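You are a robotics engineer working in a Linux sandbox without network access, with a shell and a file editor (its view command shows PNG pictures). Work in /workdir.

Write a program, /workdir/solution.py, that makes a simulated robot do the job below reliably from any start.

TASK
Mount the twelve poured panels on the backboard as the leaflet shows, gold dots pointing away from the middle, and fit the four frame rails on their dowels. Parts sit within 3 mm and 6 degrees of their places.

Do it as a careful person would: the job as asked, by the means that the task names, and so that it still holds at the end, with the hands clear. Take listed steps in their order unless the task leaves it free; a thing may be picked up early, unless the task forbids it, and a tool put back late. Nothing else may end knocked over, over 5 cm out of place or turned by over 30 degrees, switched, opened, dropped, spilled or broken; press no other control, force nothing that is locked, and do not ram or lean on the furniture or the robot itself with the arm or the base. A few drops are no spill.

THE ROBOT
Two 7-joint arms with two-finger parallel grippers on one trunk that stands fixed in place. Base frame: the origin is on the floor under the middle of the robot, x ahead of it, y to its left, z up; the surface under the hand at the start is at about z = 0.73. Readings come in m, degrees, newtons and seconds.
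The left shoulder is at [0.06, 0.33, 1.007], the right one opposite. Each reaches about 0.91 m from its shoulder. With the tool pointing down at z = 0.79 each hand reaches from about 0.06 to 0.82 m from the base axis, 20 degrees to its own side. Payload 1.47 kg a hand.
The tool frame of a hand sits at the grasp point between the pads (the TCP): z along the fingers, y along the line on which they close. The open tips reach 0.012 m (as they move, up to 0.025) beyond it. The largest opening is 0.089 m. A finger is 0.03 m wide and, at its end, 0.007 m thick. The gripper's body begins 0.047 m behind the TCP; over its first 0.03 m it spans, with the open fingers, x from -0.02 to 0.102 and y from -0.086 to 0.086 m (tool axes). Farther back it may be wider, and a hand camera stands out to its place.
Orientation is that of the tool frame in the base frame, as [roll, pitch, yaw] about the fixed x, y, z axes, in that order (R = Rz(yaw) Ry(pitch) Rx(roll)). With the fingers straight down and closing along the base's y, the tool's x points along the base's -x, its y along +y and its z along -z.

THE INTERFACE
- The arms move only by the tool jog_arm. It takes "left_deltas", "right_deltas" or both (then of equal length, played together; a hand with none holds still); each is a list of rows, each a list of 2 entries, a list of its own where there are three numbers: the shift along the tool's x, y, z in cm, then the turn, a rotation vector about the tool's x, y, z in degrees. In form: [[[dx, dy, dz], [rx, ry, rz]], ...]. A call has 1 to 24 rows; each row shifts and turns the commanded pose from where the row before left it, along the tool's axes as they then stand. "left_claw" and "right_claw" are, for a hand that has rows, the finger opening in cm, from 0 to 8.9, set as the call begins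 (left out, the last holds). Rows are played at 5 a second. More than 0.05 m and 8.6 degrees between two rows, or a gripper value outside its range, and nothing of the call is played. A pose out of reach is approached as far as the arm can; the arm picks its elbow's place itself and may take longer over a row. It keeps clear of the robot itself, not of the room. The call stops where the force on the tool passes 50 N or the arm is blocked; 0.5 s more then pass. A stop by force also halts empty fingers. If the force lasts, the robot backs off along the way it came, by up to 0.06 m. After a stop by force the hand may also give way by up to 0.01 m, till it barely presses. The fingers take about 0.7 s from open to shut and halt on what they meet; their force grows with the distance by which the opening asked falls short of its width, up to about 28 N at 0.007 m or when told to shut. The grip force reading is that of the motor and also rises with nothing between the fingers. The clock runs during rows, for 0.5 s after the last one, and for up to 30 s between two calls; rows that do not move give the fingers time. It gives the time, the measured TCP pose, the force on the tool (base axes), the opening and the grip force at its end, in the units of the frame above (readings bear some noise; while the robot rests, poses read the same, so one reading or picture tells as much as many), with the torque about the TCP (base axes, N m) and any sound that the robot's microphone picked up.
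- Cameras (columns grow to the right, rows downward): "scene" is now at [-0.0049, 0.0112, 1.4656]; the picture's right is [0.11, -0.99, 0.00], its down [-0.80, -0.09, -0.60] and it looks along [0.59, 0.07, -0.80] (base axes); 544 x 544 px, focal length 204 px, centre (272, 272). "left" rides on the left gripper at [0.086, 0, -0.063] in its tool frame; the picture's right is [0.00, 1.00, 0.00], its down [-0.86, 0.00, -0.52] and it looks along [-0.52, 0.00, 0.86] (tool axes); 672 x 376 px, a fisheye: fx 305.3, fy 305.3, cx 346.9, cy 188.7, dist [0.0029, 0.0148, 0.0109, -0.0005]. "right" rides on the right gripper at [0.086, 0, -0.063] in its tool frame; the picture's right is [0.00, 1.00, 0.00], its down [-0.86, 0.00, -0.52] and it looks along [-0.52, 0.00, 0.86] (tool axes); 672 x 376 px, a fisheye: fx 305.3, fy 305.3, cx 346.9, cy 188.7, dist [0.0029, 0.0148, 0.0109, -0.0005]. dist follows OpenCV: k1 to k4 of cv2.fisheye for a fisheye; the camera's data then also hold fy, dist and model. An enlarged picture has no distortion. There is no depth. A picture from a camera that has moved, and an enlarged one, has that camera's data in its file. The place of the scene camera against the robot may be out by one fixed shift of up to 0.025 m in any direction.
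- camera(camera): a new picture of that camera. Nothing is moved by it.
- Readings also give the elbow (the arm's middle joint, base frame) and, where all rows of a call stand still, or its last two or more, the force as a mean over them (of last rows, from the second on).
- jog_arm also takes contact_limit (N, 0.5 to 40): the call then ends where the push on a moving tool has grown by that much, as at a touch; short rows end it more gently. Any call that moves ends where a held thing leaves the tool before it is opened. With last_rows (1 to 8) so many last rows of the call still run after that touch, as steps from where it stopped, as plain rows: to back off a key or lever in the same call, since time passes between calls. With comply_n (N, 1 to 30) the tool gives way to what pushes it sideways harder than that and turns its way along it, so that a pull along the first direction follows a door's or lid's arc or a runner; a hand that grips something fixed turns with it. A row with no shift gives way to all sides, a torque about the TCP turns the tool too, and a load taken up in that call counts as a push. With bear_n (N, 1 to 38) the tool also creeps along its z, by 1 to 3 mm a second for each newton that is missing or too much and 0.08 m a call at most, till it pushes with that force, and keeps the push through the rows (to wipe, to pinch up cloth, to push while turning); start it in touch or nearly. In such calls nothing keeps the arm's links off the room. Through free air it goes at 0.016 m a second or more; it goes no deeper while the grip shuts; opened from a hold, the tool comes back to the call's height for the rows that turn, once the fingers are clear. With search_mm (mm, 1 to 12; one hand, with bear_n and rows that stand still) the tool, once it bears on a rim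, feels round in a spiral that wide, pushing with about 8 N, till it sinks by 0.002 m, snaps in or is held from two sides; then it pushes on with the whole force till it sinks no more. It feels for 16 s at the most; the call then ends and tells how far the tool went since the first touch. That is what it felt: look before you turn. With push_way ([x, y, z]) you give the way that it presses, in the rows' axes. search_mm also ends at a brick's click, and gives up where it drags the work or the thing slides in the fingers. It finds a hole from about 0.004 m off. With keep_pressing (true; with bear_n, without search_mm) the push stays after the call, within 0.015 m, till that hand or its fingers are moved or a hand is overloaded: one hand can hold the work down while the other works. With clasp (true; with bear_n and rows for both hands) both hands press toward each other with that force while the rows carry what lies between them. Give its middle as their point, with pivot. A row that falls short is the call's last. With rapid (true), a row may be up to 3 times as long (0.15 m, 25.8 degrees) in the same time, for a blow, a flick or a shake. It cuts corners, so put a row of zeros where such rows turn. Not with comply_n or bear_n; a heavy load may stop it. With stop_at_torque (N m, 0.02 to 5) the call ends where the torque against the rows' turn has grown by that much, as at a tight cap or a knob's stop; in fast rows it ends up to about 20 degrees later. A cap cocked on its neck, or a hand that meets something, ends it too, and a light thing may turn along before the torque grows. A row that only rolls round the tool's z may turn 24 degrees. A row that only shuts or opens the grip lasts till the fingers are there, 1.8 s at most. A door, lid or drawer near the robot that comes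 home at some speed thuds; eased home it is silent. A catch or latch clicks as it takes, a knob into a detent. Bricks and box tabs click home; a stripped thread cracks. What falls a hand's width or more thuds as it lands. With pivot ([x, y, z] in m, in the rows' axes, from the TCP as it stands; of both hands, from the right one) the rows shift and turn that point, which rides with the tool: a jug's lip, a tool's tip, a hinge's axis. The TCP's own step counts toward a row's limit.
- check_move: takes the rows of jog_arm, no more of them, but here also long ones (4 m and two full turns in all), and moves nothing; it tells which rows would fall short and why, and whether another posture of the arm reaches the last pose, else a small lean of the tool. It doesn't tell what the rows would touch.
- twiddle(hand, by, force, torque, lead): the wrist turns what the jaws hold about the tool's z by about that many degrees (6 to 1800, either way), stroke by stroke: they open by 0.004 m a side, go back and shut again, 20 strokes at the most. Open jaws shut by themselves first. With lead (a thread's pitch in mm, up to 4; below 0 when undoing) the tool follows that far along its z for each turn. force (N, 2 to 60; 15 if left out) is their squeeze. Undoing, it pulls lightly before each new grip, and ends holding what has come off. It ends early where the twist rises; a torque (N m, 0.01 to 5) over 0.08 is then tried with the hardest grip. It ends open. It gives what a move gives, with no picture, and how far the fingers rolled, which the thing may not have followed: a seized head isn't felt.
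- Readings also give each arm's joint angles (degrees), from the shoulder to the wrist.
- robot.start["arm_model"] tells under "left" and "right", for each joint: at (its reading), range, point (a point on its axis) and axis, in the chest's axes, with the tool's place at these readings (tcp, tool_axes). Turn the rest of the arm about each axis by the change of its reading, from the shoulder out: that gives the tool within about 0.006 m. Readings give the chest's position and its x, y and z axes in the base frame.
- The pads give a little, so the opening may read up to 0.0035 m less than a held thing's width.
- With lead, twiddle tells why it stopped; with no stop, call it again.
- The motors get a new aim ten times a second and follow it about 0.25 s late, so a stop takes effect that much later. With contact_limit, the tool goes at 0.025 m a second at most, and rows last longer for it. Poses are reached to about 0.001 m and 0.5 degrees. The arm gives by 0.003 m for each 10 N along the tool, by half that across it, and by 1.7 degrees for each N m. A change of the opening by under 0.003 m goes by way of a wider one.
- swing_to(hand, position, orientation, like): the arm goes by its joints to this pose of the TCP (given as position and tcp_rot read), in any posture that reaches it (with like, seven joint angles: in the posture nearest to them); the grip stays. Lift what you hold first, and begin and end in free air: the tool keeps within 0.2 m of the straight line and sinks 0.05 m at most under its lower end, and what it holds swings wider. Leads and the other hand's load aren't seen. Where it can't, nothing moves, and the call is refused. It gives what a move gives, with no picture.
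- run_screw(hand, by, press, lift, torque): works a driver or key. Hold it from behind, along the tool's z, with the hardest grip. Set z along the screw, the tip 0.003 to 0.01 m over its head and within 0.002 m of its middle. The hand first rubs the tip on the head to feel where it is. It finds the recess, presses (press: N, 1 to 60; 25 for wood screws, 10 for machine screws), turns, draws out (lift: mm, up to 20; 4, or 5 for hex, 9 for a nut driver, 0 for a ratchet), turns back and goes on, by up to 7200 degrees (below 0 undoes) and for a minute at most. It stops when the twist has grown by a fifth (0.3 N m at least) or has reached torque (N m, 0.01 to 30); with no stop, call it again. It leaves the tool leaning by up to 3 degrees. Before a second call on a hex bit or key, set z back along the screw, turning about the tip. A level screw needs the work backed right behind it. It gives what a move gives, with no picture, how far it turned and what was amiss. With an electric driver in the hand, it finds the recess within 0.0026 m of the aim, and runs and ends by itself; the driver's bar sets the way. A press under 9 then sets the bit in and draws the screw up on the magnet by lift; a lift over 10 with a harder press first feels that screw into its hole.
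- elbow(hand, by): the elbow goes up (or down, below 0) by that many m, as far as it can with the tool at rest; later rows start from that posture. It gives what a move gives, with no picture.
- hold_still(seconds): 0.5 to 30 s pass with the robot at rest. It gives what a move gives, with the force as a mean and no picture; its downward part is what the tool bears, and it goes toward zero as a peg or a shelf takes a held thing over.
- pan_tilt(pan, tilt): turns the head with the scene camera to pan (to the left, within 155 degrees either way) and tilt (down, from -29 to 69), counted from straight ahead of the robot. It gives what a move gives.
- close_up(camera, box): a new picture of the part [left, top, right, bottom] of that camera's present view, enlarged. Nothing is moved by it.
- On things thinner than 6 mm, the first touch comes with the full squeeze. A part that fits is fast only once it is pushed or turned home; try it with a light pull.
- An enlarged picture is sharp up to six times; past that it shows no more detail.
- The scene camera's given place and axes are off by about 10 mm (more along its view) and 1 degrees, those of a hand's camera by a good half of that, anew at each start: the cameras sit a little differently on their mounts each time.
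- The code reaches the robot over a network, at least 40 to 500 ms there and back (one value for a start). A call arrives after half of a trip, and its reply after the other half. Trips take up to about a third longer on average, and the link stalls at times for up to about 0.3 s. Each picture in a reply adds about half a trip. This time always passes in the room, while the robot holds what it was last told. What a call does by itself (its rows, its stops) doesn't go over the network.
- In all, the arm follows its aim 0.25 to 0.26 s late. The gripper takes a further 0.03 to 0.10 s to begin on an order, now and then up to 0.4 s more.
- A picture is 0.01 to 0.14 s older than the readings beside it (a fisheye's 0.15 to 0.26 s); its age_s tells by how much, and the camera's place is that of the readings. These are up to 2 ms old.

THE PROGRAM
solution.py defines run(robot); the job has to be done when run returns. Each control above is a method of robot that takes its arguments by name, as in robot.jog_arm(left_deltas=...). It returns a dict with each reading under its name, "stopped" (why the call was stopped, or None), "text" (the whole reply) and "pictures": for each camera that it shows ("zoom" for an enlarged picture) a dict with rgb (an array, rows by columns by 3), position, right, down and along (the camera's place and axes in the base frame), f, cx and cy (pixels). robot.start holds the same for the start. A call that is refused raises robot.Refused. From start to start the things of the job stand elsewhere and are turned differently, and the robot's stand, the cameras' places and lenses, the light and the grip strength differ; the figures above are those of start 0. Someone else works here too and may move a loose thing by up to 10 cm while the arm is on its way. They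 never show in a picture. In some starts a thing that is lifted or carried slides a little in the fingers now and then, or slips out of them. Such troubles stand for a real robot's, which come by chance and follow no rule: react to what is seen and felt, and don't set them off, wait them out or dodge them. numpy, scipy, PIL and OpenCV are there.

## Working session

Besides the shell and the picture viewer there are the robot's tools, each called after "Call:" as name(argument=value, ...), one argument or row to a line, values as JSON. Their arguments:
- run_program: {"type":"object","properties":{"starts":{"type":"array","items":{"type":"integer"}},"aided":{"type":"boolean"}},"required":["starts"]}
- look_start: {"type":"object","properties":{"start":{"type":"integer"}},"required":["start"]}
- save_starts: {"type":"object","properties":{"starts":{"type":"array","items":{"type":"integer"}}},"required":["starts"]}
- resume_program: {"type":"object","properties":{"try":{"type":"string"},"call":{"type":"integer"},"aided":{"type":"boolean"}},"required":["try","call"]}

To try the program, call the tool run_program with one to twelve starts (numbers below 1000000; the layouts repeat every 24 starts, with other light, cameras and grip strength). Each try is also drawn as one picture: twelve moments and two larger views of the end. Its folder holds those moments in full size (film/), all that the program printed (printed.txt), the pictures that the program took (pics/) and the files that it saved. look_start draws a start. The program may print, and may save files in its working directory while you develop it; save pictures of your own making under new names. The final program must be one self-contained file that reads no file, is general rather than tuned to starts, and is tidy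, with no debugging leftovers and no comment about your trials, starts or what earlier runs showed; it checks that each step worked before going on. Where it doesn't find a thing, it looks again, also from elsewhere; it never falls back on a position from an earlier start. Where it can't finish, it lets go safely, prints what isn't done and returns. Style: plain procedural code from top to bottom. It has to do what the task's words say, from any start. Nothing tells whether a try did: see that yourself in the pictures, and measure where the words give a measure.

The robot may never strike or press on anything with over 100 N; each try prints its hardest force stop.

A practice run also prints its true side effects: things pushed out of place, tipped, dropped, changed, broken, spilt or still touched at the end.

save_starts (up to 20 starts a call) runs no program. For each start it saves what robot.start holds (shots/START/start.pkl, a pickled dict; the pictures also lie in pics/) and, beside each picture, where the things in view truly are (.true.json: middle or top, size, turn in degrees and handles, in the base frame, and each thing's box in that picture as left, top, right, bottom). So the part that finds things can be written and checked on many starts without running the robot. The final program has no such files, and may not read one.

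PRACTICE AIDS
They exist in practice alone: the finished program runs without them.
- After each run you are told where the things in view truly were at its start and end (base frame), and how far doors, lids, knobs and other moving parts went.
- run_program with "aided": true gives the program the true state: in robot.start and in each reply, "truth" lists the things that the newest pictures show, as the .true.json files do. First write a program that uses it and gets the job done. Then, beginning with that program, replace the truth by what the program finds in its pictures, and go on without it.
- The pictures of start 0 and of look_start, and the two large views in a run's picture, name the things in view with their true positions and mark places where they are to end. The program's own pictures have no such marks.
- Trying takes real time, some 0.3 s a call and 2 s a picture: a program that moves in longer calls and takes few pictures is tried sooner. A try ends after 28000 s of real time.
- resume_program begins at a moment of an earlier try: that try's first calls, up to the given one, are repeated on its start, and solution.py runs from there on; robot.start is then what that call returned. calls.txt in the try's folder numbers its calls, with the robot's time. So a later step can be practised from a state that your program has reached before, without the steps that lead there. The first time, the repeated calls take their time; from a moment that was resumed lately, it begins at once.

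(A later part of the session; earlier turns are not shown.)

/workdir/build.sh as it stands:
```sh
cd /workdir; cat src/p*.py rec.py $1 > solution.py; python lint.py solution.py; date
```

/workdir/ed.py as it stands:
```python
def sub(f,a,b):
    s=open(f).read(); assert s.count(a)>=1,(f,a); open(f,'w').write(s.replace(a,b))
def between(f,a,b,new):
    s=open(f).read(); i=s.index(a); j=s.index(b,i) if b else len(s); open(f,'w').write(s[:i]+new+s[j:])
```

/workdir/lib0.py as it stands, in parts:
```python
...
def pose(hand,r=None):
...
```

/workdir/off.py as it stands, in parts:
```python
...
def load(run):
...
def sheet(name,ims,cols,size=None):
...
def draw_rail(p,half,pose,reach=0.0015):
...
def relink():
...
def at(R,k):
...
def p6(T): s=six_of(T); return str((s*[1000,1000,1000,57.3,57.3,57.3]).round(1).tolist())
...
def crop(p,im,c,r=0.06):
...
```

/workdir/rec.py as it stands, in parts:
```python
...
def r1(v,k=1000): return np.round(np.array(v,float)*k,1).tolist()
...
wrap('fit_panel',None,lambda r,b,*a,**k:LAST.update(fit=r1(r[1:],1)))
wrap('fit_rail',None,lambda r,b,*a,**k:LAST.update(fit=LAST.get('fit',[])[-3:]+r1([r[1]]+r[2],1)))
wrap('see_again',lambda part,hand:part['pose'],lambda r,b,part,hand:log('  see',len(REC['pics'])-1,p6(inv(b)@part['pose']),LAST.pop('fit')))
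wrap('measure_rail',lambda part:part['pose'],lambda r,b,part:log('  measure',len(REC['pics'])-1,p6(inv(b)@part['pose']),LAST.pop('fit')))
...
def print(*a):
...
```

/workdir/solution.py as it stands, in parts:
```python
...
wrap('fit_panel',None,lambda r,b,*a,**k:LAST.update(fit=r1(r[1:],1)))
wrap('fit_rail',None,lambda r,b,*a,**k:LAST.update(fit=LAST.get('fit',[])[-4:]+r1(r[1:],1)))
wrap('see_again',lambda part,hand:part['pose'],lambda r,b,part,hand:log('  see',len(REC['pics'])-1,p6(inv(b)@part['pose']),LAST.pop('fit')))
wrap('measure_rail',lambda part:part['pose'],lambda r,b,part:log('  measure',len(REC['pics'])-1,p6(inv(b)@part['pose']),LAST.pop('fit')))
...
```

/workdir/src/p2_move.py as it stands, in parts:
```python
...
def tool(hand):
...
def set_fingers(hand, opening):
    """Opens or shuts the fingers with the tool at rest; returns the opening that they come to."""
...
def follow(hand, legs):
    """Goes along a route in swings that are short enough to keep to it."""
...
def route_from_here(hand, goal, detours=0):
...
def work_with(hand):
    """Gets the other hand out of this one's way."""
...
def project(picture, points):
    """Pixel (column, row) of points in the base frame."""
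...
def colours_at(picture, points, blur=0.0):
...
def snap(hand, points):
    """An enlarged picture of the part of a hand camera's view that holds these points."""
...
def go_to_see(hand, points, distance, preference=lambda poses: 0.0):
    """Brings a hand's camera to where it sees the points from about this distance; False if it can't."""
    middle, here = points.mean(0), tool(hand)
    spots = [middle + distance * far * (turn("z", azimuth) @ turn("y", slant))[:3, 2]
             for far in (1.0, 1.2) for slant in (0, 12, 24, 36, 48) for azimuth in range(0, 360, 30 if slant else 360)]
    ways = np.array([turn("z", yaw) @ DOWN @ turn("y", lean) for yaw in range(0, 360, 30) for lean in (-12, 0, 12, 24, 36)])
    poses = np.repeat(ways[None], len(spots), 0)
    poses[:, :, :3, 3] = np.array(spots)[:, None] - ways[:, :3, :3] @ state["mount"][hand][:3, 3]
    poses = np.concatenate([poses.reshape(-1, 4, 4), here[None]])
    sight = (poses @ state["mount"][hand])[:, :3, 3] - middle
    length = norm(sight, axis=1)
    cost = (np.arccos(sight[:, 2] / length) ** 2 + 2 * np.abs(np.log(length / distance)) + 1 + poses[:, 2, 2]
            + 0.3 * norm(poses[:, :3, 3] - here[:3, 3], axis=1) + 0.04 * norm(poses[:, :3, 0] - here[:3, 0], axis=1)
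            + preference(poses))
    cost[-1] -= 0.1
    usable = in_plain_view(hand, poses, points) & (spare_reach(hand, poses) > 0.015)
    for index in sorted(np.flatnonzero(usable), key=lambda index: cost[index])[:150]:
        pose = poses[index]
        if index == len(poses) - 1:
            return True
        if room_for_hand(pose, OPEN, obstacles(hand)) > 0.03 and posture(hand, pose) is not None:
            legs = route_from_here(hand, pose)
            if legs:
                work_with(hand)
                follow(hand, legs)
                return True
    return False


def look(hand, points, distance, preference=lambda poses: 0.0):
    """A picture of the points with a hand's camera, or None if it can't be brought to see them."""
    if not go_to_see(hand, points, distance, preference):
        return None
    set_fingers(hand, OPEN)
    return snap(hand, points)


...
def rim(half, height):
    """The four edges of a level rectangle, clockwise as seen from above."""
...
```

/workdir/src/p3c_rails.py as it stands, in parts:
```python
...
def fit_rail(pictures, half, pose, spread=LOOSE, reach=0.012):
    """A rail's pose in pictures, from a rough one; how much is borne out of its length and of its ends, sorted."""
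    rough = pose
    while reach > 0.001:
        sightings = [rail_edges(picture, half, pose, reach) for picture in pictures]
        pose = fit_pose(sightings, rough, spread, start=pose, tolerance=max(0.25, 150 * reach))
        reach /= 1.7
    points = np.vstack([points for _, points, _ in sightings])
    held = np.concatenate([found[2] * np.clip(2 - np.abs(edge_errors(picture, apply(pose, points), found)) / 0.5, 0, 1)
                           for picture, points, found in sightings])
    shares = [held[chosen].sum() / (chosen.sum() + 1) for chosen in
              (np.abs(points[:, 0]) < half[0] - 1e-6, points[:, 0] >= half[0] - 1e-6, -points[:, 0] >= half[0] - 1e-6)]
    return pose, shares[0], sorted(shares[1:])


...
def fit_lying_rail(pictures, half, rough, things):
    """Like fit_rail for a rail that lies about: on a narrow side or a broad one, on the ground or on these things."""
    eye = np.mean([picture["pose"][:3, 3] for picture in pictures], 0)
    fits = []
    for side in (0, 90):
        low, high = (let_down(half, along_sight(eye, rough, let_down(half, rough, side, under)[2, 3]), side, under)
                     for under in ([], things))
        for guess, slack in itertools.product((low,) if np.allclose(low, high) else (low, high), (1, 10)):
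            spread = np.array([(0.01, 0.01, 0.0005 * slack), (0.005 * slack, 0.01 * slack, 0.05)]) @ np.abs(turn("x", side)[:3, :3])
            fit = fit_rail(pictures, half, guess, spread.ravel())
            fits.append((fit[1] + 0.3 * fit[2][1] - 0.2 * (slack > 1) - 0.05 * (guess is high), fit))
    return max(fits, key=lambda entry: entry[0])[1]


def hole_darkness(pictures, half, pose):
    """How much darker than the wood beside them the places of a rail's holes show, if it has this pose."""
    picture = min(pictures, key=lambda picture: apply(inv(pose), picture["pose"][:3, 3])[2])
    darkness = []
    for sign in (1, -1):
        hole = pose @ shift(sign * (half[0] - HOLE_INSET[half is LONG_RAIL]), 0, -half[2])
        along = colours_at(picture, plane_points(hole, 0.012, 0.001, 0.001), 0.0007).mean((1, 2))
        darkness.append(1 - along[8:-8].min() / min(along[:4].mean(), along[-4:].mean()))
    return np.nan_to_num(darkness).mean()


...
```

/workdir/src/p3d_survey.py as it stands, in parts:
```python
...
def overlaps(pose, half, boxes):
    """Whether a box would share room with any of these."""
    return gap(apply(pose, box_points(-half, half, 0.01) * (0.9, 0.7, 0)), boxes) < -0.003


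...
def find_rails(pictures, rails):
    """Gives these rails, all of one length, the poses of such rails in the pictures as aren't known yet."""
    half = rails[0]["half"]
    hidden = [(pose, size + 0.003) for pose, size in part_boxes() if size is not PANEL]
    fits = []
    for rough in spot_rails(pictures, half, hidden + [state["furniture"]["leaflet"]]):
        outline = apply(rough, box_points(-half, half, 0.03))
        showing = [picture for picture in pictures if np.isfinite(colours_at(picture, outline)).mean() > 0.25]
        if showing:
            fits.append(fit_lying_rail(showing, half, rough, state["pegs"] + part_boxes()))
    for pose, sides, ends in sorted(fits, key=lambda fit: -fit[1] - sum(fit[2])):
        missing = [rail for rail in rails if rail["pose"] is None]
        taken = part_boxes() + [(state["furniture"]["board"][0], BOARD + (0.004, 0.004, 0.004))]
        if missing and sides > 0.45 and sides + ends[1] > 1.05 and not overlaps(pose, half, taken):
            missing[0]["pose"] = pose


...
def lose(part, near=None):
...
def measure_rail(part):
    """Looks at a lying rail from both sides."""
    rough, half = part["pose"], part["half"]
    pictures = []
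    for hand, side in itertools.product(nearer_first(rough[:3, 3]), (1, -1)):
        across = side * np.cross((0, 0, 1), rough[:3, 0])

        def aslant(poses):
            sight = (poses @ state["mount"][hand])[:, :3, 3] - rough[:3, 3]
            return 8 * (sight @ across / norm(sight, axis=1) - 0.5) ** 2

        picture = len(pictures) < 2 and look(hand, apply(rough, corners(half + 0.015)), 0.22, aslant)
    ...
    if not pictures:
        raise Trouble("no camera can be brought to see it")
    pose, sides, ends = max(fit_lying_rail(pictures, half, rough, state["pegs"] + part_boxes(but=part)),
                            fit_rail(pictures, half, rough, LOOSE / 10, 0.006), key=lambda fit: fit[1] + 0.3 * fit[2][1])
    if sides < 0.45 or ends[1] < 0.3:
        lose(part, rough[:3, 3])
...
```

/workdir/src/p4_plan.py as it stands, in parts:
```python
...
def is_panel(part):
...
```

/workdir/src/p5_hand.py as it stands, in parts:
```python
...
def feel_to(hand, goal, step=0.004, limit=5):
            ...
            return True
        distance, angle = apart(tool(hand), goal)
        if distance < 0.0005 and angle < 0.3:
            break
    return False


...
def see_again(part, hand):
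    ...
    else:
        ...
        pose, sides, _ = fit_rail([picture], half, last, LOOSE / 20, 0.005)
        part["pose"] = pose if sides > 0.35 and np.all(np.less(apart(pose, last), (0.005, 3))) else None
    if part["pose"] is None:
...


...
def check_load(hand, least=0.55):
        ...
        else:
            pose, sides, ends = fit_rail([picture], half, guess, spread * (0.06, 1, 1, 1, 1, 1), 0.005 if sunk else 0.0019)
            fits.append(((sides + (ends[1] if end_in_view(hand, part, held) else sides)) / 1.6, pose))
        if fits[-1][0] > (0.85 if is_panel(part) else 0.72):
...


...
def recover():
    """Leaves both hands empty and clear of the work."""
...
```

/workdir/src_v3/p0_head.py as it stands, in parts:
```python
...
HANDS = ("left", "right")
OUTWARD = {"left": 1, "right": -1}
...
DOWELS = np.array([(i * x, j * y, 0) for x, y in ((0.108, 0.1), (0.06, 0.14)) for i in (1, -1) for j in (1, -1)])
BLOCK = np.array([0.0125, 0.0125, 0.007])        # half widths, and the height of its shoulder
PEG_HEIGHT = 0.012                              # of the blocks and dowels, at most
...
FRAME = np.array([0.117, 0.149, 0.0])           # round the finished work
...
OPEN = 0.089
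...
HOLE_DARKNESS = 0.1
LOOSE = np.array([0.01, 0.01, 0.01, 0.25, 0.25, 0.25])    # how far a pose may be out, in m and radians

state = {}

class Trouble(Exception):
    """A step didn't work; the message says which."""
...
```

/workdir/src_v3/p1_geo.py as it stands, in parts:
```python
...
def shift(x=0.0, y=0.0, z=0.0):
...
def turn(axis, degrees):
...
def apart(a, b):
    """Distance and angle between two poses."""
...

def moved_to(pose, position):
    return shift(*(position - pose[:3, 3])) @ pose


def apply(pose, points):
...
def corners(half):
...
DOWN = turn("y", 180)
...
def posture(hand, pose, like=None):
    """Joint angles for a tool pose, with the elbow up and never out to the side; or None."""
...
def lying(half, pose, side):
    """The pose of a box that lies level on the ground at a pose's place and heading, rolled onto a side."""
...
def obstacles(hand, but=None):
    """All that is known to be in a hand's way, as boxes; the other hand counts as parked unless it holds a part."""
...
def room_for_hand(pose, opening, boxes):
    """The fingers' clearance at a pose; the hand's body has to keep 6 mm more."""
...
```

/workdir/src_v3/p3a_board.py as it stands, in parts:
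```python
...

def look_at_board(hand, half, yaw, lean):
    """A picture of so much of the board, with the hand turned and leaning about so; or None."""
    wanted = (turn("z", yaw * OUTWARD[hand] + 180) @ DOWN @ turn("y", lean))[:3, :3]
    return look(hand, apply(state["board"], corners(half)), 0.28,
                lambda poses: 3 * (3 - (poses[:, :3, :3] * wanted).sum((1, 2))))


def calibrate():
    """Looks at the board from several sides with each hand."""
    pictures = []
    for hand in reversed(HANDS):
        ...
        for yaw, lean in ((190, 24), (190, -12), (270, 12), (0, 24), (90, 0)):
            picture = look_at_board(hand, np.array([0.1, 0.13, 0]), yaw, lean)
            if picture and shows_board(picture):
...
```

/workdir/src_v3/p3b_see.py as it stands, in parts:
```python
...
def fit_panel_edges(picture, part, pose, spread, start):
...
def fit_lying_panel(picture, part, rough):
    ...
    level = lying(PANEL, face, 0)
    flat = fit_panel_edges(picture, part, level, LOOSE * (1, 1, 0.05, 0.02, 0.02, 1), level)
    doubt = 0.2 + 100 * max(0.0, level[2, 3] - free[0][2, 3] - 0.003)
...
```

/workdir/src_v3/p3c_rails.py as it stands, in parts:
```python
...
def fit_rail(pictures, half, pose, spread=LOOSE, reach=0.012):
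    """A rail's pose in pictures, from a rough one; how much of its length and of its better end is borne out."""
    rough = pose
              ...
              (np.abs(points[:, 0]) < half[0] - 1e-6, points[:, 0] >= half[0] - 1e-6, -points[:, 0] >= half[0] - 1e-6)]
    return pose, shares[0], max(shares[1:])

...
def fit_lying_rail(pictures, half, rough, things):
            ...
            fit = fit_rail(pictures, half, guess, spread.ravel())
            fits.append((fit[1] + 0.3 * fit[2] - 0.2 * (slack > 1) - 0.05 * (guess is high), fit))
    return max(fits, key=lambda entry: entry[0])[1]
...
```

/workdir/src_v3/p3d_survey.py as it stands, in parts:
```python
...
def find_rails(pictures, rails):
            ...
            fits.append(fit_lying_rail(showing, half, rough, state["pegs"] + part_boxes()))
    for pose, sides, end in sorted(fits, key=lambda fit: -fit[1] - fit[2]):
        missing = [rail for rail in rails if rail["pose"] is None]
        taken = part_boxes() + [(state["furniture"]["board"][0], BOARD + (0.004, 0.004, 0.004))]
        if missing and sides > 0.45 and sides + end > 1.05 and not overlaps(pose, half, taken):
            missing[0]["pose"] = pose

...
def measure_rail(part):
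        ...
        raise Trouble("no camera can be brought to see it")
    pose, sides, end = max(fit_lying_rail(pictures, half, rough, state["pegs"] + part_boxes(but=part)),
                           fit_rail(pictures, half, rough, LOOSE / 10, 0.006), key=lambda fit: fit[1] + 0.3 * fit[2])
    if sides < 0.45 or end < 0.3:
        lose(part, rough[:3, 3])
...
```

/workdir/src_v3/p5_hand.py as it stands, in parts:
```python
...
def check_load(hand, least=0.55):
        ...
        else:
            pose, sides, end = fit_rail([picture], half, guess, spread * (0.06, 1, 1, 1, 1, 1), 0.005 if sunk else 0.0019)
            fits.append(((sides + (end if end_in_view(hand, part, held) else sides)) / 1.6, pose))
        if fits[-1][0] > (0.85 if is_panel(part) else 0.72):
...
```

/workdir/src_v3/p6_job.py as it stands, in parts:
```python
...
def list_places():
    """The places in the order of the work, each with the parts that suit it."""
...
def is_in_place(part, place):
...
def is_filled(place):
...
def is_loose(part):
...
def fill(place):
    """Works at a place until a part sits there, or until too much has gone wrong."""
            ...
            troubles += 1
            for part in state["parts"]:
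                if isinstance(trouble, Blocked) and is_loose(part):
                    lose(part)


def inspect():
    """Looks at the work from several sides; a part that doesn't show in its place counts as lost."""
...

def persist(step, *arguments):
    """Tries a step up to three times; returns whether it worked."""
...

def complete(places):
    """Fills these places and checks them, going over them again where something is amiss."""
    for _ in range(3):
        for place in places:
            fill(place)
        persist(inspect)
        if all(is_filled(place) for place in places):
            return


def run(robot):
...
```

```bash
cd /workdir; export OMP_NUM_THREADS=1 OPENBLAS_NUM_THREADS=1
cat > t1.py <<'E'
from ed import *
sub('src/p3c_rails.py','''how much is borne out of its length and of its ends, sorted."""''','''how much of its length and of its better end is borne out."""''')
sub('src/p3c_rails.py','return pose, shares[0], sorted(shares[1:])','return pose, shares[0], max(shares[1:])')
sub('src/p3c_rails.py','fit[1] + 0.3 * fit[2][1] - 0.2 * (slack','fit[1] + 0.3 * fit[2] - 0.2 * (slack')
sub('src/p3d_survey.py','''    for pose, sides, ends in sorted(fits, key=lambda fit: -fit[1] - sum(fit[2])):''','''    for pose, sides, end in sorted(fits, key=lambda fit: -fit[1] - fit[2]):''')
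sub('src/p3d_survey.py','''        if missing and sides > 0.45 and sides + ends[1] > 1.05 and not overlaps(pose, half, taken):
            missing[0]["pose"] = pose''','''        if missing and sides > 0.45 and sides + end > 1.05 and not overlaps(pose, half, taken):
            missing[0]["pose"] = None if runs_on(pictures, half, pose) else pose''')
sub('src/p3d_survey.py','pose, sides, ends = max(fit_lying_rail','pose, sides, end = max(fit_lying_rail')
sub('src/p3d_survey.py','''                            fit_rail(pictures, half, rough, LOOSE / 10, 0.006), key=lambda fit: fit[1] + 0.3 * fit[2][1])
    if sides < 0.45 or ends[1] < 0.3:''','''                           fit_rail(pictures, half, rough, LOOSE / 10, 0.006), key=lambda fit: fit[1] + 0.3 * fit[2])
    if sides < 0.45 or end < 0.3:''')
sub('src/p5_hand.py','pose, sides, ends = fit_rail([picture], half, guess','pose, sides, end = fit_rail([picture], half, guess')
sub('src/p5_hand.py','(ends[1] if end_in_view','(end if end_in_view')
sub('rec.py',"+r1([r[1]]+r[2],1)))\nwrap('see_again'","+r1(r[1:],1)))\nwrap('see_again'")
sub('rec.py',"LAST.get('fit',[])[-3:]","LAST.get('fit',[])[-4:]")
sub('src/p3c_rails.py','def hole_darkness','''def runs_on(pictures, half, pose):
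    """Whether the wood goes on past an end of what was taken for a rail."""
    piece = np.r_[0.03, half[1:]]
    return any(fit_rail(pictures, piece, pose @ shift(sign * (half[0] + 0.04)), LOOSE / 10, 0.003)[1] > 0.6
               for sign in (1, -1))


def hole_darkness''')
E
python t1.py
cat > t.py <<'E'
exec(open('off.py').read())
import re,os
for d in sorted(glob.glob('runs/016*')):
    R=load(d[5:]); relink(); P=R['pics']; row=[]
    for k in range(1,len(P)):
        if P[k-1]['tag']!='survey' or len(P[k-1]['poses'])<16: continue
        a,b=P[k-1]['poses'],P[k]['poses']
        j=k-1
        while P[j-1]['tag']=='survey' and k-j<8: j-=1
        for i in range(12,16):
            if a[i] is None and b[i] is not None:
                half=state['parts'][i]['half']; piece=np.r_[0.03,half[1:]]
                v=max(fit_rail(P[j:k],piece,b[i]@shift(s*(half[0]+0.04)),LOOSE/10,0.003)[1] for s in (1,-1))
                row.append(f"{k}{'LS'[i%2]} {v:.2f}")
    print(d[5:],' | '.join(row))
E
python t.py 2>&1 | tail -20
```

```text
016_start73 20L 0.00 | 20S 0.01 | 20L 0.00 | 20S 0.00 | 121L 0.00 | 121S 0.00 | 121L 0.01 | 121S 0.00 | 140L 0.00 | 145L 0.01 | 151L 0.02
016_start74 20L 0.62 | 20S 0.01 | 20L 0.57 | 20S 0.00 | 130L 0.74 | 136L 0.13 | 149S 0.00 | 156S 0.46 | 163S 0.09 | 170S 0.60 | 184S 0.00 | 191S 0.09 | 198L 0.15 | 210S 0.22 | 223L 0.00 | 229L 0.00 | 238L 0.00
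016_start77 21L 0.23 | 21S 0.00 | 21L 0.00 | 21S 0.03 | 103S 0.03 | 112S 0.14 | 117S 0.24 | 159S 0.31 | 195S 0.10 | 234L 0.00 | 241S 0.07 | 278L 0.00 | 414L 0.39 | 465S 0.79 | 472S 0.17 | 485S 0.57 | 491S 0.60 | 498S 0.29 | 504S 0.58
016_start79 20L 0.38 | 20S 0.06 | 20L 0.01 | 20S 0.00 | 134L 0.02 | 139S 0.06 | 145S 0.19 | 153S 0.02 | 159S 0.16 | 176S 0.07 | 176S 0.10 | 181S 0.06 | 182S 0.08
016_start80 20L 0.58 | 20S 0.69 | 20L 0.65 | 20S 0.01 | 78L 0.62 | 78S 0.46 | 78L 0.66 | 78S 0.00 | 195S 0.09 | 201S 0.07 | 207S 0.05 | 213S 0.25
016_start82 20L 0.50 | 20S 0.01 | 20L 0.44 | 20S 0.00 | 134S 0.06 | 139S 0.41 | 150S 0.09 | 150L 0.00 | 150S 0.00 | 156S 0.40 | 168S 0.10 | 168L 0.00 | 175S 0.43 | 181S 0.06 | 187S 0.27
```

```bash
cd /workdir; export OMP_NUM_THREADS=1 OPENBLAS_NUM_THREADS=1
cat > t.py <<'E'
exec(open('off.py').read())
ims=[]
for run,k,i in (('016_start77',466,13),('016_start77',474,13),('016_start77',303,13),('016_start77',499,13)):
    R=load(run); p=at(R,k); im=p['rgb'].copy()
    for j in range(12,16):
        q=state['parts'][j]
        if q['pose'] is not None:
            print(k,j,p6(inv(state['board'])@q['pose']))
            cv2.polylines(im,[project(p,apply(q['pose'],rim(q['half'],q['half'][2])[:,0])).round().astype(np.int32)],True,(255,0,0) if j%2 else (0,255,0),2)
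    ims.append(im)
R=load('016_start80'); relink(); P=R['pics']; b=P[20]['poses']
for i in (12,13):
  half=state['parts'][i]['half']; piece=np.r_[0.03,half[1:]]; best=None
  for s in (1,-1):
    for p in P[12:20]:
        f=fit_rail([p],piece,b[i]@shift(s*(half[0]+0.04)),LOOSE/10,0.003)
        if best is None or f[1]>best[0][1]: best=f,p
  f,p=best; print(f[1]); ims.append(crop(p,draw_rail(p,piece,f[0]),f[0][:3,3],0.1))
sheet('a',ims,3,(450,400))
E
python t.py 2>&1 | tail -20
```

```text
466 12 [108.3, -0.2, 13.8, 0.2, 0.0, 90.0]
466 13 [-100.9, -189.4, -1.1, 85.6, 0.8, 2.5]
466 14 [-212.0, -42.1, 21.7, 14.3, 12.0, 88.8]
466 15 [1.2, 139.8, 13.7, -0.4, 0.2, -179.8]
474 12 [108.3, -0.2, 13.8, 0.2, 0.0, 90.0]
474 13 [-84.3, -183.6, 3.2, -0.1, 0.4, -0.2]
474 14 [-212.0, -42.1, 21.7, 14.3, 12.0, 88.8]
474 15 [1.2, 139.8, 13.7, -0.4, 0.2, -179.8]
303 12 [108.3, -0.2, 13.8, 0.2, 0.0, 90.0]
303 13 [-85.1, -10.3, 21.7, 87.4, -0.4, 17.6]
303 14 [130.7, 7.8, -12.1, 69.3, 69.2, 69.4]
303 15 [1.2, 139.8, 13.7, -0.4, 0.2, -179.8]
499 12 [108.3, -0.2, 13.8, 0.2, 0.0, 90.0]
499 13 [-122.3, 182.2, 3.2, 0.1, 0.8, 0.1]
499 14 [-212.0, -42.1, 21.7, 14.3, 12.0, 88.8]
499 15 [1.2, 139.8, 13.7, -0.4, 0.2, -179.8]
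0.6082538963444077
0.6912534868773458
```

View /workdir/v/a.png

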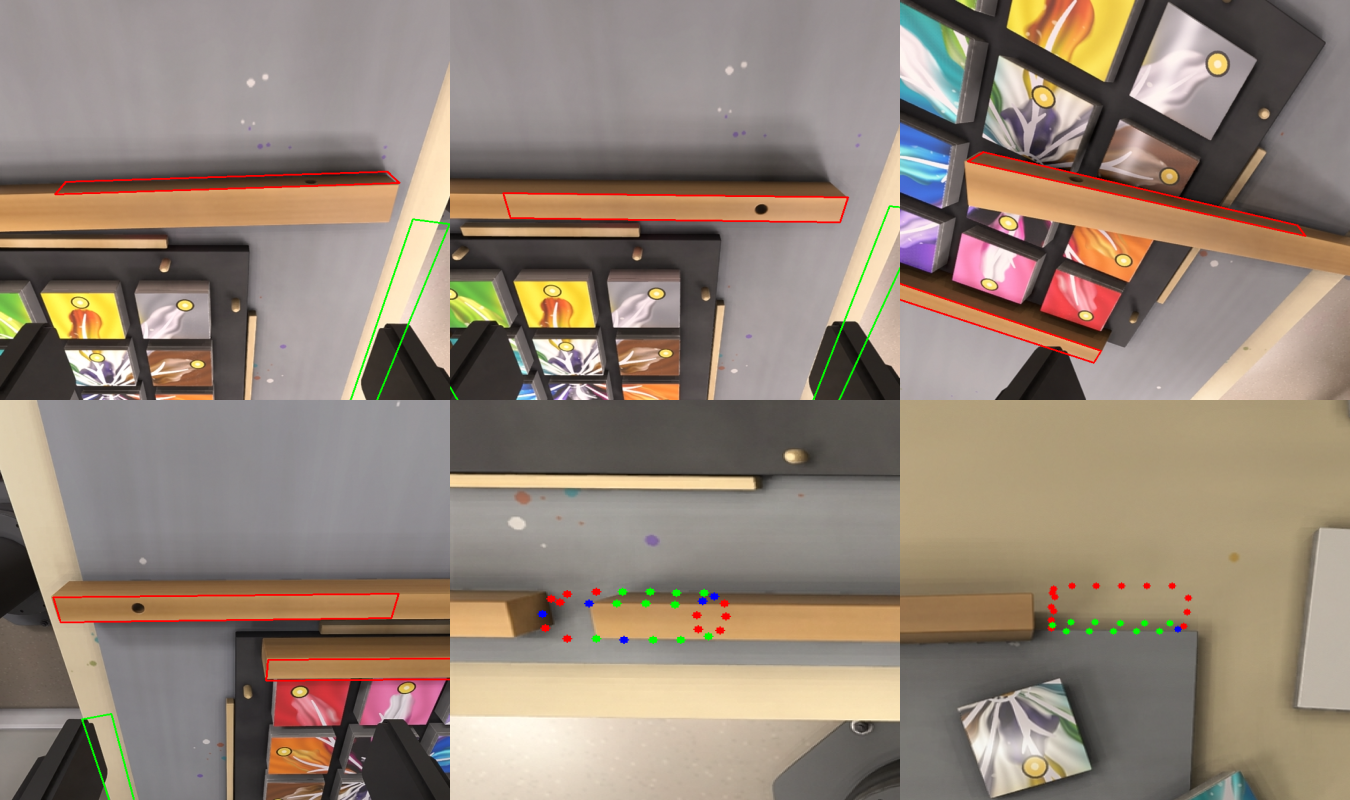

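```bash
cd /workdir; export OMP_NUM_THREADS=1 OPENBLAS_NUM_THREADS=1
cat > t1.py <<'E'
from ed import *
between('src/p3c_rails.py','def runs_on','def hole_darkness','''def runs_on(pictures, half, pose):
    """Whether the wood goes on unbroken past an end of what was taken for a rail."""
    for sign in (1, -1):
        line = apply(pose, np.outer(sign * (half[0] + np.linspace(-0.015, 0.035, 26)), (1, 0, 0)))
        seen = [colours_at(picture, line + (0, 0, np.abs(pose[2, 1:3]) @ half[1:]), 0.001) for picture in pictures]
        breaks = [np.abs(colours[3:] - colours[:-3]).max() / colours.mean() for colours in seen if np.isfinite(colours).all()]
        if breaks and max(breaks) < 0.06:
            return True
    return False


''')
sub('src/p3d_survey.py','(0.9, 0.7, 0))','(0.9, 0.7, 0.7))')
E
python t1.py
cat > t.py <<'E'
exec(open('off.py').read())
def brk(pictures,half,pose):
    o=[]
    for sign in (1, -1):
        line = apply(pose, np.outer(sign * (half[0] + np.linspace(-0.015, 0.035, 26)), (1, 0, 0)))
        seen = [colours_at(picture, line + (0, 0, np.abs(pose[2, 1:3]) @ half[1:]), 0.001) for picture in pictures]
        breaks = [np.abs(colours[3:] - colours[:-3]).max() / colours.mean() for colours in seen if np.isfinite(colours).all()]
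        o.append(max(breaks) if breaks else 9)
    return min(o)
for d in sorted(glob.glob('runs/016*')):
    R=load(d[5:]); relink(); P=R['pics']; row=[]
    for k in range(1,len(P)):
        if P[k-1]['tag']!='survey' or len(P[k-1]['poses'])<16: continue
        a,b=P[k-1]['poses'],P[k]['poses']
        j=k-1
        while P[j-1]['tag']=='survey' and k-j<8: j-=1
        for i in range(12,16):
            if a[i] is None and b[i] is not None:
                row.append(f"{k}{'LS'[i%2]} {brk(P[j:k],state['parts'][i]['half'],b[i]):.2f}")
    print(d[5:],' | '.join(row))
E
python t.py 2>&1 | tail -20
```

```text
016_start73 20L 0.62 | 20S 0.36 | 20L 0.83 | 20S 0.66 | 121L 0.62 | 121S 0.36 | 121L 0.82 | 121S 0.65 | 140L 0.65 | 145L 0.02 | 151L 0.49
016_start74 20L 0.71 | 20S 0.51 | 20L 0.47 | 20S 0.53 | 130L 0.62 | 136L 0.61 | 149S 0.56 | 156S 0.25 | 163S 1.12 | 170S 0.65 | 184S 0.47 | 191S 1.16 | 198L 1.74 | 210S 0.76 | 223L 0.29 | 229L 0.06 | 238L 0.38
016_start77 21L 0.32 | 21S 0.36 | 21L 0.37 | 21S 0.59 | 103S 0.49 | 112S 0.49 | 117S 1.44 | 159S 0.11 | 195S 0.95 | 234L 1.11 | 241S 1.27 | 278L 0.20 | 414L 0.28 | 465S 0.01 | 472S 0.07 | 485S 0.06 | 491S 0.84 | 498S 0.03 | 504S 0.03
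016_start79 20L 0.50 | 20S 0.41 | 20L 0.62 | 20S 0.41 | 134L 0.53 | 139S 0.43 | 145S 0.52 | 153S 0.57 | 159S 0.69 | 176S 0.66 | 176S 0.54 | 181S 0.29 | 182S 0.45
016_start80 20L 0.61 | 20S 0.16 | 20L 0.82 | 20S 0.60 | 78L 0.61 | 78S 0.16 | 78L 0.82 | 78S 0.60 | 195S 0.42 | 201S 0.72 | 207S 0.48 | 213S 0.56
016_start82 20L 0.79 | 20S 0.63 | 20L 0.77 | 20S 0.60 | 134S 0.52 | 139S 0.02 | 150S 0.72 | 150L 0.66 | 150S 0.62 | 156S 0.49 | 168S 0.70 | 168L 0.68 | 175S 0.08 | 181S 0.89 | 187S 0.73
```

```bash
cd /workdir; export OMP_NUM_THREADS=1 OPENBLAS_NUM_THREADS=1
cat > t.py <<'E'
exec(open('off.py').read())
ims=[]
for run,k in (('016_start73',145),('016_start74',229),('016_start82',139),('016_start82',175),('016_start77',159),('016_start77',491)):
    R=load(run); P=R['pics']; p=at(R,k-1); im=p['rgb'].copy(); a,b=P[k-1]['poses'],P[k]['poses']
    for j in range(12,16):
        q=state['parts'][j]
        if a[j] is None and b[j] is not None:
            print(k,j,p6(inv(state['board'])@b[j]),[ (m,p6(inv(b[j])@P[m]['poses'][j])) for m in (k+2,) if P[m]['poses'][j] is not None])
            cv2.polylines(im,[project(p,apply(b[j],rim(q['half'],q['half'][2])[:,0])).round().astype(np.int32)],True,(255,0,0) if j%2 else (0,255,0),2)
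    ims.append(im)
sheet('a',ims,3,(430,400))
E
python t.py 2>&1 | tail -20
```

```text
145 12 [76.2, -16.4, 29.5, 1.7, 0.5, 89.9] [(147, '[-0.3, 0.1, -0.4, -1.7, 0.8, 0.1]')]
229 14 [-108.0, 0.0, 14.0, -0.0, 0.0, 90.0] [(231, '[-0.0, -0.9, -0.3, -0.0, 0.4, -0.1]')]
139 15 [131.3, -72.6, -11.1, 67.0, 67.1, 70.4] [(141, '[-0.0, 0.0, 0.0, 0.0, -0.0, -0.0]')]
175 13 [-123.2, -182.7, 3.0, 0.1, 0.3, 0.2] [(177, '[-0.1, -0.1, -0.4, 0.0, -0.0, -0.1]')]
159 15 [-122.9, -182.6, 2.3, -0.4, 0.0, -179.9] [(161, '[-0.2, -0.1, 0.2, -0.1, 0.3, 0.1]')]
491 13 [-0.6, -187.9, -2.5, 2.4, -128.0, -124.0] [(493, '[1.3, 1.9, 0.8, 178.9, -0.4, -0.0]')]
```

View /workdir/v/a.png

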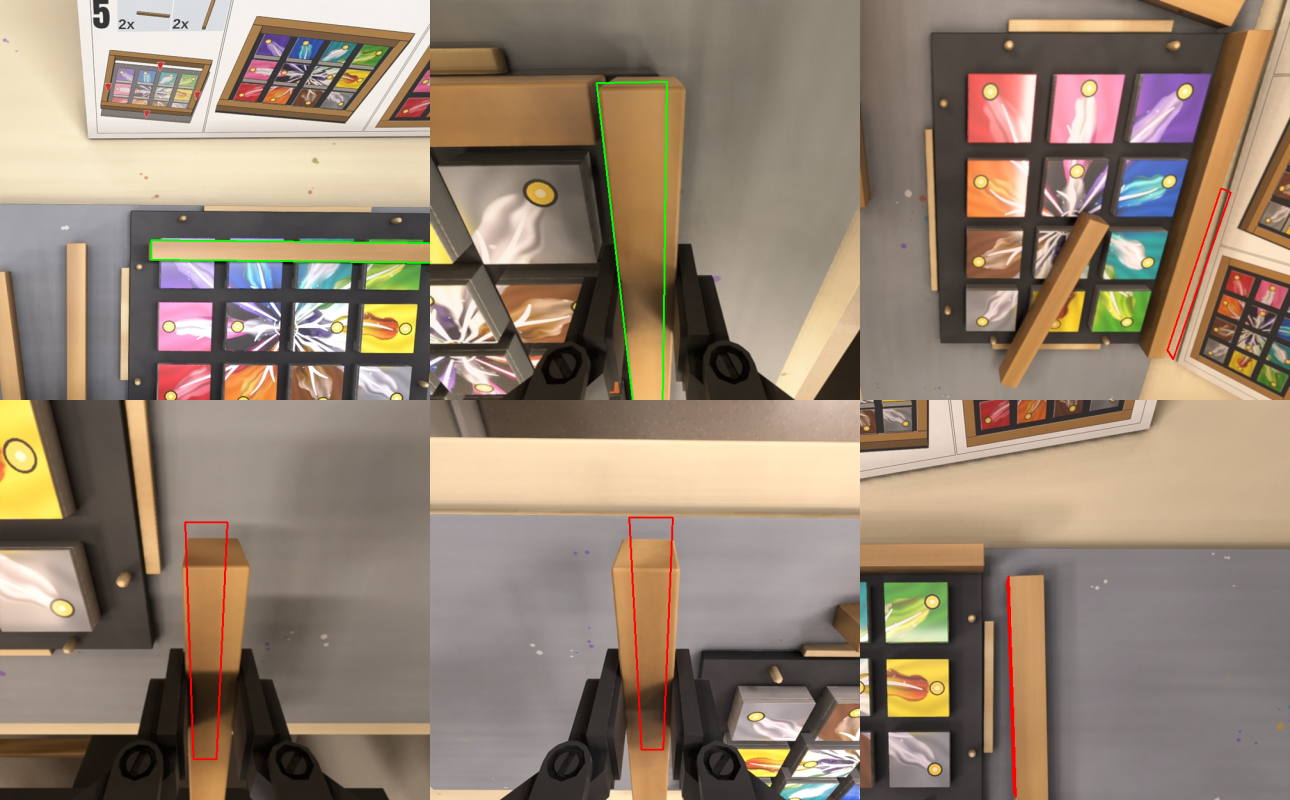

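```bash
cd /workdir; export OMP_NUM_THREADS=1 OPENBLAS_NUM_THREADS=1
cat > t1.py <<'E'
from ed import *
sub('src/p3c_rails.py','max(breaks) < 0.06','max(breaks) < 0.09')
sub('src/p0_head.py','''in m and radians
''','''in m and radians
LEVEL = LOOSE * (1, 1, 0.05, 0.02, 0.02, 1)               # the same for a thing that lies flat
''')
sub('src/p0_head.py','''BLOCK = np''','''GRID = np.array([0.1, 0.13, 0.0])               # round the blocks
BLOCK = np''')
sub('src/p3b_see.py','LOOSE * (1, 1, 0.05, 0.02, 0.02, 1), level)','LEVEL, level)')
between('src/p3a_board.py','def look_at_board','def calibrate','''def look_at_board(hand, half, yaw, lean):
    """A picture of so much of the board, with the hand turned and leaning about so; or None."""
    wanted = (turn("z", yaw * OUTWARD[hand] + 180) @ DOWN @ turn("y", lean))[:3, :3]
    if not go_to_see(hand, apply(state["board"], corners(GRID)), 0.28,
                     lambda poses: 3 * (3 - (poses[:, :3, :3] * wanted).sum((1, 2)))):
        return None
    return snap(hand, apply(state["board"], corners(half)))


''')
sub('src/p3a_board.py','look_at_board(hand, np.array([0.1, 0.13, 0]), yaw, lean)','look_at_board(hand, GRID, yaw, lean)')
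sub('src/p2_move.py','''        if index == len(poses) - 1:
            return True
        if room_for_hand(pose, OPEN, obstacles(hand)) > 0.03 and posture(hand, pose) is not None:
            legs = route_from_here(hand, pose)
            if legs:
                work_with(hand)
                follow(hand, legs)
                return True
    return False
''','''        if room_for_hand(pose, OPEN, obstacles(hand)) > 0.03 and posture(hand, pose) is not None:
            legs = [] if index == len(poses) - 1 else route_from_here(hand, pose)
            if legs is not None:
                work_with(hand)
                follow(hand, legs)
                set_fingers(hand, OPEN)
                return True
    return False
''')
sub('src/p2_move.py','''    if not go_to_see(hand, points, distance, preference):
        return None
    set_fingers(hand, OPEN)
    return snap(hand, points)
''','''    return snap(hand, points) if go_to_see(hand, points, distance, preference) else None
''')
between('src/p6_job.py','def inspect','def persist','''def shows_in_place(pictures, part, place):
    if not is_panel(part):
        pose, sides, _ = fit_rail(pictures, part["half"], part["pose"], LOOSE / 10, 0.004)
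        return sides > 0.5 and is_in_place(dict(part, pose=pose), place)
    fits = [fit_panel_edges(picture, part, place["pose"], LEVEL, place["pose"]) for picture in pictures]
    return np.mean([min(face, edges) > 0.4 and is_in_place(dict(part, pose=pose), place)
                    for pose, face, edges in fits]) >= 0.5


def inspect():
    """Looks at the work from several sides; a part that doesn't show in its place counts as lost."""
    recover()
    pictures = [look_at_board(hand, FRAME + 0.005, yaw, lean) for hand in HANDS for yaw, lean in ((270, 12), (90, 0))]
    pictures = [picture for picture in pictures if picture]
    if not pictures:
        raise Trouble("no camera can be brought to see the work")
    for place, part in itertools.product(state["places"], state["parts"]):
        if is_in_place(part, place) and not shows_in_place(pictures, part, place):
            lose(part, place["pose"][:3, 3])


''')
between('src/p6_job.py','def complete','def run','''def complete(places):
    """Fills these places and checks them, going over them again where something is amiss."""
    for checks_left in (3, 2, 1, 0):
        for place in places:
            fill(place)
        if checks_left and persist(inspect) and all(is_filled(place) for place in places):
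            return


''')
E
python t1.py
cat > t.py <<'E'
exec(open('off.py').read())
for d in sorted(glob.glob('runs/016*')):
    R=load(d[5:]); relink(); P=R['pics']; state['places']=list_places()
    ks=[k for k in range(len(P)-3) if all(p['tag']=='inspect' for p in P[k:k+4]) and P[k-1]['tag']!='inspect']
    for k in ks[:1]+ks[-1:]:
        at(R,k); row=[]
        for place, part in itertools.product(state["places"], state["parts"]):
            if is_in_place(part,place):
                if is_panel(part):
                    f=[fit_panel_edges(p, part, place["pose"], LEVEL, place["pose"]) for p in P[k:k+4]]
                    row.append(f"{sorted(min(x[1:]) for x in f)[2]:.2f}/{sorted(1000*apart(x[0],place['pose'])[0] for x in f)[1]:.1f}")
                else:
                    f=fit_rail(P[k:k+4], part["half"], part["pose"], LOOSE / 10, 0.004); row.append(f"R{f[1]:.2f}/{1000*apart(f[0],place['pose'])[0]:.1f}")
                if not shows_in_place(P[k:k+4],part,place): row[-1]+='!!'
        print(d[5:],k,' '.join(row))
E
python t.py 2>&1 | tail -20
```

```text
016_start73 126 0.91/0.6 0.91/1.3 0.90/0.9 0.88/0.9 0.88/1.0 0.68/1.3 0.84/1.5 0.89/1.1 0.52/0.7 0.43/1.1 0.63/1.3 0.92/0.9
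016_start73 173 0.91/0.8 0.92/0.8 0.91/0.8 0.90/0.9 0.87/0.4 0.79/0.6 0.85/1.1 0.89/0.6 0.79/0.6 0.62/0.4 0.63/0.9 0.93/0.6 R0.85/2.4 R0.94/2.2 R0.93/2.1 R0.76/0.7
016_start74 87 0.91/1.1 0.92/1.1 0.84/1.4 0.38/1.3!! 0.77/1.4 0.38/1.3!! 0.67/1.5 0.81/1.1 0.38/1.1!! 0.84/1.5 0.55/1.6 0.67/1.6
016_start74 238 0.91/0.7 0.93/0.6 0.91/1.2 0.69/1.3 0.87/1.1 0.42/0.9 0.68/1.2 0.83/1.3 0.45/1.1 0.77/1.3 0.89/1.6 0.45/1.7 R0.97/2.9 R0.52/3.4 R0.79/2.0 R0.96/5.0!!
016_start77 87 0.89/0.7 0.92/1.0 0.88/0.9 0.88/1.5 0.87/0.9 0.67/0.6 0.85/1.2 0.91/1.2 0.83/0.9 0.77/0.6 0.82/1.1 0.84/1.2
016_start77 535 0.89/1.4 0.92/1.4 0.91/1.2 0.89/1.7 0.85/1.0 0.75/0.7 0.84/1.4 0.90/1.3 0.84/0.2 0.74/0.7 0.82/0.9 0.66/0.6 R0.81/2.3 R0.89/0.5
016_start79 96 0.91/0.5 0.92/0.6 0.83/0.6 0.88/1.2 0.87/0.8 0.88/0.9 0.84/1.0 0.90/1.2 0.84/0.6 0.77/0.7 0.61/0.9 0.72/1.1
016_start79 182 0.90/1.2 0.92/0.3 0.89/1.0 0.88/1.1 0.87/1.1 0.87/0.8 0.85/0.7 0.92/1.0 0.82/1.0 0.75/0.6 0.80/0.5 0.87/0.8 R0.86/1.5 R0.68/4.0!! R0.79/2.6 R0.80/1.3
016_start80 153 0.84/1.3 0.93/0.9 0.87/1.1 0.85/1.4 0.83/0.8 0.83/0.9 0.88/1.0 0.79/0.9 0.71/1.1 0.55/1.1
016_start80 221 0.90/0.9 0.76/0.6 0.90/0.7 0.88/0.9 0.87/1.0 0.83/0.8 0.84/0.6 0.90/1.0 0.81/0.5 0.70/0.7 0.70/1.1 0.94/0.9 R0.87/1.2 R0.78/1.5 R0.97/1.0 R0.82/1.2
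016_start82 118 0.90/0.9 0.92/1.4 0.90/1.2 0.89/1.3 0.88/1.4 0.72/1.6 0.86/1.2 0.90/1.5 0.84/1.0 0.69/1.0 0.67/1.4 0.84/1.8
016_start82 195 0.91/1.1 0.77/1.1 0.91/0.9 0.89/1.1 0.88/0.9 0.64/1.4 0.87/1.1 0.91/1.3 0.85/0.6 0.69/0.7 0.68/1.1 0.94/1.4 R0.81/1.3 R0.92/1.9 R0.97/1.3 R0.82/1.3
```

```bash
cd /workdir; export OMP_NUM_THREADS=1 OPENBLAS_NUM_THREADS=1
cat > t1.py <<'E'
from ed import *
between('src/p6_job.py','def shows_in_place','def inspect','''def shows_in_place(pictures, part, place):
    level = lying(part["half"], part["pose"], 0)
    if not is_panel(part):
        pose, sides, _ = fit_rail(pictures, part["half"], level, LEVEL, 0.004)
        return sides > 0.45 and is_in_place(dict(part, pose=pose), place)
    fits = [fit_panel_edges(picture, part, level, LEVEL, level) for picture in pictures]
    return np.mean([face > 0.4 and face + edges > 1 and is_in_place(dict(part, pose=pose), place)
                    for pose, face, edges in fits]) >= 0.5


''')
E
python t1.py
cat > t.py <<'E'
exec(open('off.py').read())
for d in sorted(glob.glob('runs/016*')):
    R=load(d[5:]); relink(); P=R['pics']; state['places']=list_places()
    ks=[k for k in range(len(P)-3) if all(p['tag']=='inspect' for p in P[k:k+4]) and P[k-1]['tag']!='inspect']
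    for k in ks[:1]+ks[-1:]:
        at(R,k); row=[]
        for place, part in itertools.product(state["places"], state["parts"]):
            if is_in_place(part,place):
                level = lying(part["half"], part["pose"], 0)
                if is_panel(part):
                    f=[fit_panel_edges(p, part, level, LEVEL, level) for p in P[k:k+4]]
                    g=sorted(f,key=lambda x:x[1]+x[2])[2]
                    if g[1]+g[2]<1.5: row.append(f"{g[1]:.2f}+{g[2]:.2f}")
                else:
                    f=fit_rail(P[k:k+4], part["half"], level, LEVEL, 0.004); row.append(f"R{f[1]:.2f}/{1000*apart(f[0],place['pose'])[0]:.1f}")
                if not shows_in_place(P[k:k+4],part,place): row+=['!!']
        print(d[5:],k,' '.join(row))
E
python t.py 2>&1 | tail -20
```

```text
016_start73 126 0.63+0.83
016_start73 173 R0.78/1.6 R0.94/2.1 R0.92/2.1 R0.77/0.8
016_start74 87 0.89+0.38 0.81+0.36 0.72+0.67 0.86+0.38
016_start74 238 0.82+0.41 0.87+0.45 0.94+0.53 R0.97/2.4 R0.55/1.6 R0.86/2.3 R0.94/2.5
016_start77 87 
016_start77 535 0.66+0.66 R0.76/2.1 R0.86/0.5
016_start79 96 0.84+0.61
016_start79 182 R0.85/1.5 R0.68/1.5 R0.79/1.9 R0.79/1.6
016_start80 153 0.93+0.42
016_start80 221 R0.82/0.9 R0.78/1.4 R0.97/1.0 R0.81/1.3
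016_start82 118 
016_start82 195 R0.77/1.0 R0.92/1.8 R0.97/1.2 R0.83/1.3
```

```bash
cd /workdir; export OMP_NUM_THREADS=1 OPENBLAS_NUM_THREADS=1
cat > t1.py <<'E'
from ed import *
between('src/p6_job.py','def shows_in_place','def inspect','''def still_shows(pictures, part):
    """Whether most of the pictures show a mounted part where it was."""
    level = lying(part["half"], part["pose"], 0)
    if not is_panel(part):
        pose, sides, _ = fit_rail(pictures, part["half"], level, LEVEL, 0.004)
        return sides > 0.45 and is_near(pose, level, 0.0035, 3)
    fits = [fit_panel_edges(picture, part, level, LEVEL, level) for picture in pictures]
    return np.mean([face > 0.4 and face + edges > 1 and is_near(pose, level, 0.003, 3)
                    for pose, face, edges in fits]) >= 0.5


''')
sub('src/p6_job.py','''    for place, part in itertools.product(state["places"], state["parts"]):
        if is_in_place(part, place) and not shows_in_place(pictures, part, place):
            lose(part, place["pose"][:3, 3])
''','''    for part in state["parts"]:
        if not is_loose(part) and not still_shows(pictures, part):
            lose(part, part["pose"][:3, 3])
''')
sub('src/p1_geo.py','def moved_to','''def is_near(a, b, distance, angle):
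    return bool(np.less(apart(a, b), (distance, angle)).all())


def moved_to''')
sub('src/p5_hand.py','np.all(np.less(apart(pose, last), (0.005, 3)))','is_near(pose, last, 0.005, 3)')
sub('src/p5_hand.py','''        distance, angle = apart(tool(hand), goal)
        if distance < 0.0005 and angle < 0.3:
''','''        if is_near(tool(hand), goal, 0.0005, 0.3):
''')
E
python t1.py; sh build.sh; cat reg.py | head -50
```

```text
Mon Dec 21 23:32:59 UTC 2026
exec(open('off.py').read())
BO=pickle.load(open('boards.pkl','rb'))
def one(run):
    R=load(run); P=R['pics']; out=[]
    m=recal(R); b=np.array(BO[R['n']%24]).ravel()
    out.append(f"{run} cal {m:.2f} board {((state['board'][:2,3]-b[:2])*1000).round(1)} z {state['board'][2,3]*1000-751:.1f}")
    state['parts']=[dict(name=n,half=PANEL,face=f,pose=None) for n,f in zip(NAMES,R['faces'])]+[dict(name=n,half=h,pose=None) for n,h in [('long',LONG_RAIL),('short',SHORT_RAIL)]*2]
    S=[p for p in P if p['tag']=='survey']
    views=[(p,state['board']@shift(x,y,-0.002),np.array([0.13,0.17])) for p,(y,x) in zip(S,TILES)]
    find_panels(views,state['parts'][:12])
    for h in (LONG_RAIL,SHORT_RAIL): find_rails(S,[p for p in state['parts'] if p['half'] is h])
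    E=[];H=[];Q=[]
    for part in state['parts'][:12]:
        t=[t for t in R['truth'] if t['name'].startswith(part['name'])][0]
        if part['pose'] is None: out.append('  MISSING '+part['name']); continue
        E.append(perr(part['pose'],t)[:4])
        for p in P:
            if p['tag']==part['name']:
                pose,f,e=fit_lying_panel(p,part,part['pose']); er=perr(pose,t); H.append(np.r_[er[:4],er[4]-er[5]]); Q.append((f,e))
    out.append(f"  survey max {np.abs(E).max(0)} hover max {np.abs(H).max(0).round(1)} rms {np.sqrt(np.mean(np.square(H),0)).round(1)} minq {np.min(Q,0).round(2)}")
    for part in state['parts'][12:]:
        if part['pose'] is None: out.append('  MISSING '+part['name']); continue
        c=part['pose'][:3,3]
        V=[p for p in P if p['tag']==part['name']]
        V=min([V[k:k+2] for k in range(0,len(V),2)],key=lambda v:sum(norm(project(p,c)-(p['cx'],p['cy'])) for p in v))
        pose,s,e=max(fit_lying_rail(V,part['half'],part['pose'],state['pegs']+part_boxes(but=part)),fit_rail(V,part['half'],part['pose'],LOOSE/10,0.006),key=lambda f:f[1]+0.3*f[2])
        pose=fit_rail(V,part['half'],pose,LOOSE/10,0.002)[0]
        out.append('  '+rerr(part['pose'],R)+' | '+rerr(pose,R)+f' {s:.2f} {e:.2f}')
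    return '\n'.join(out)
if __name__=='__main__':
    import multiprocessing as mp
    with mp.Pool(2) as pool: print('\n'.join(pool.map(one,RUNS)))
```

```bash
cd /workdir; export OMP_NUM_THREADS=1 OPENBLAS_NUM_THREADS=1; python reg.py > reg3.txt 2>&1; grep -c MISSING reg3.txt; grep "survey max" reg3.txt; diff <(grep -v "survey max" reg2.txt) <(grep -v "survey max" reg3.txt) | head -20
```

```text
1
  survey max [0.7 0.7 2.  1.1] hover max [1.2 0.9 0.8 1.3 3.9] rms [0.5 0.5 0.5 0.4 1.6] minq [0.75 0.78]
  survey max [2.3 0.8 6.6 0.6] hover max [0.9 0.7 2.  0.5 0.5] rms [0.4 0.4 1.2 0.3 0.2] minq [0.85 0.81]
  survey max [1.9 2.6 8.5 0.9] hover max [0.5 0.6 1.5 0.7 2.3] rms [0.3 0.3 0.9 0.4 0.7] minq [0.71 0.76]
  survey max [1.5 1.1 8.7 1. ] hover max [0.4 0.8 1.4 0.7 1.4] rms [0.3 0.5 0.8 0.4 0.5] minq [0.8  0.72]
  survey max [0.9 1.  4.3 0.5] hover max [ 2.9  1.2  5.6  6.2 12. ] rms [1.1 0.7 1.7 1.8 3.5] minq [-0.41  0.13]
  survey max [ 2.1  1.5 12.8  1. ] hover max [1.1 1.  1.4 0.9 4.8] rms [0.7 0.6 1.  0.5 1.4] minq [0.85 0.81]
  survey max [2.5 1.1 7.3 0.7] hover max [1.1 0.9 1.6 0.6 2. ] rms [0.5 0.4 0.8 0.3 0.6] minq [0.76 0.64]
  survey max [1.1 1.9 4.3 1.1] hover max [0.7 0.6 0.5 1.1 0.2] rms [0.4 0.3 0.3 0.5 0.1] minq [0.69 0.7 ]
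```

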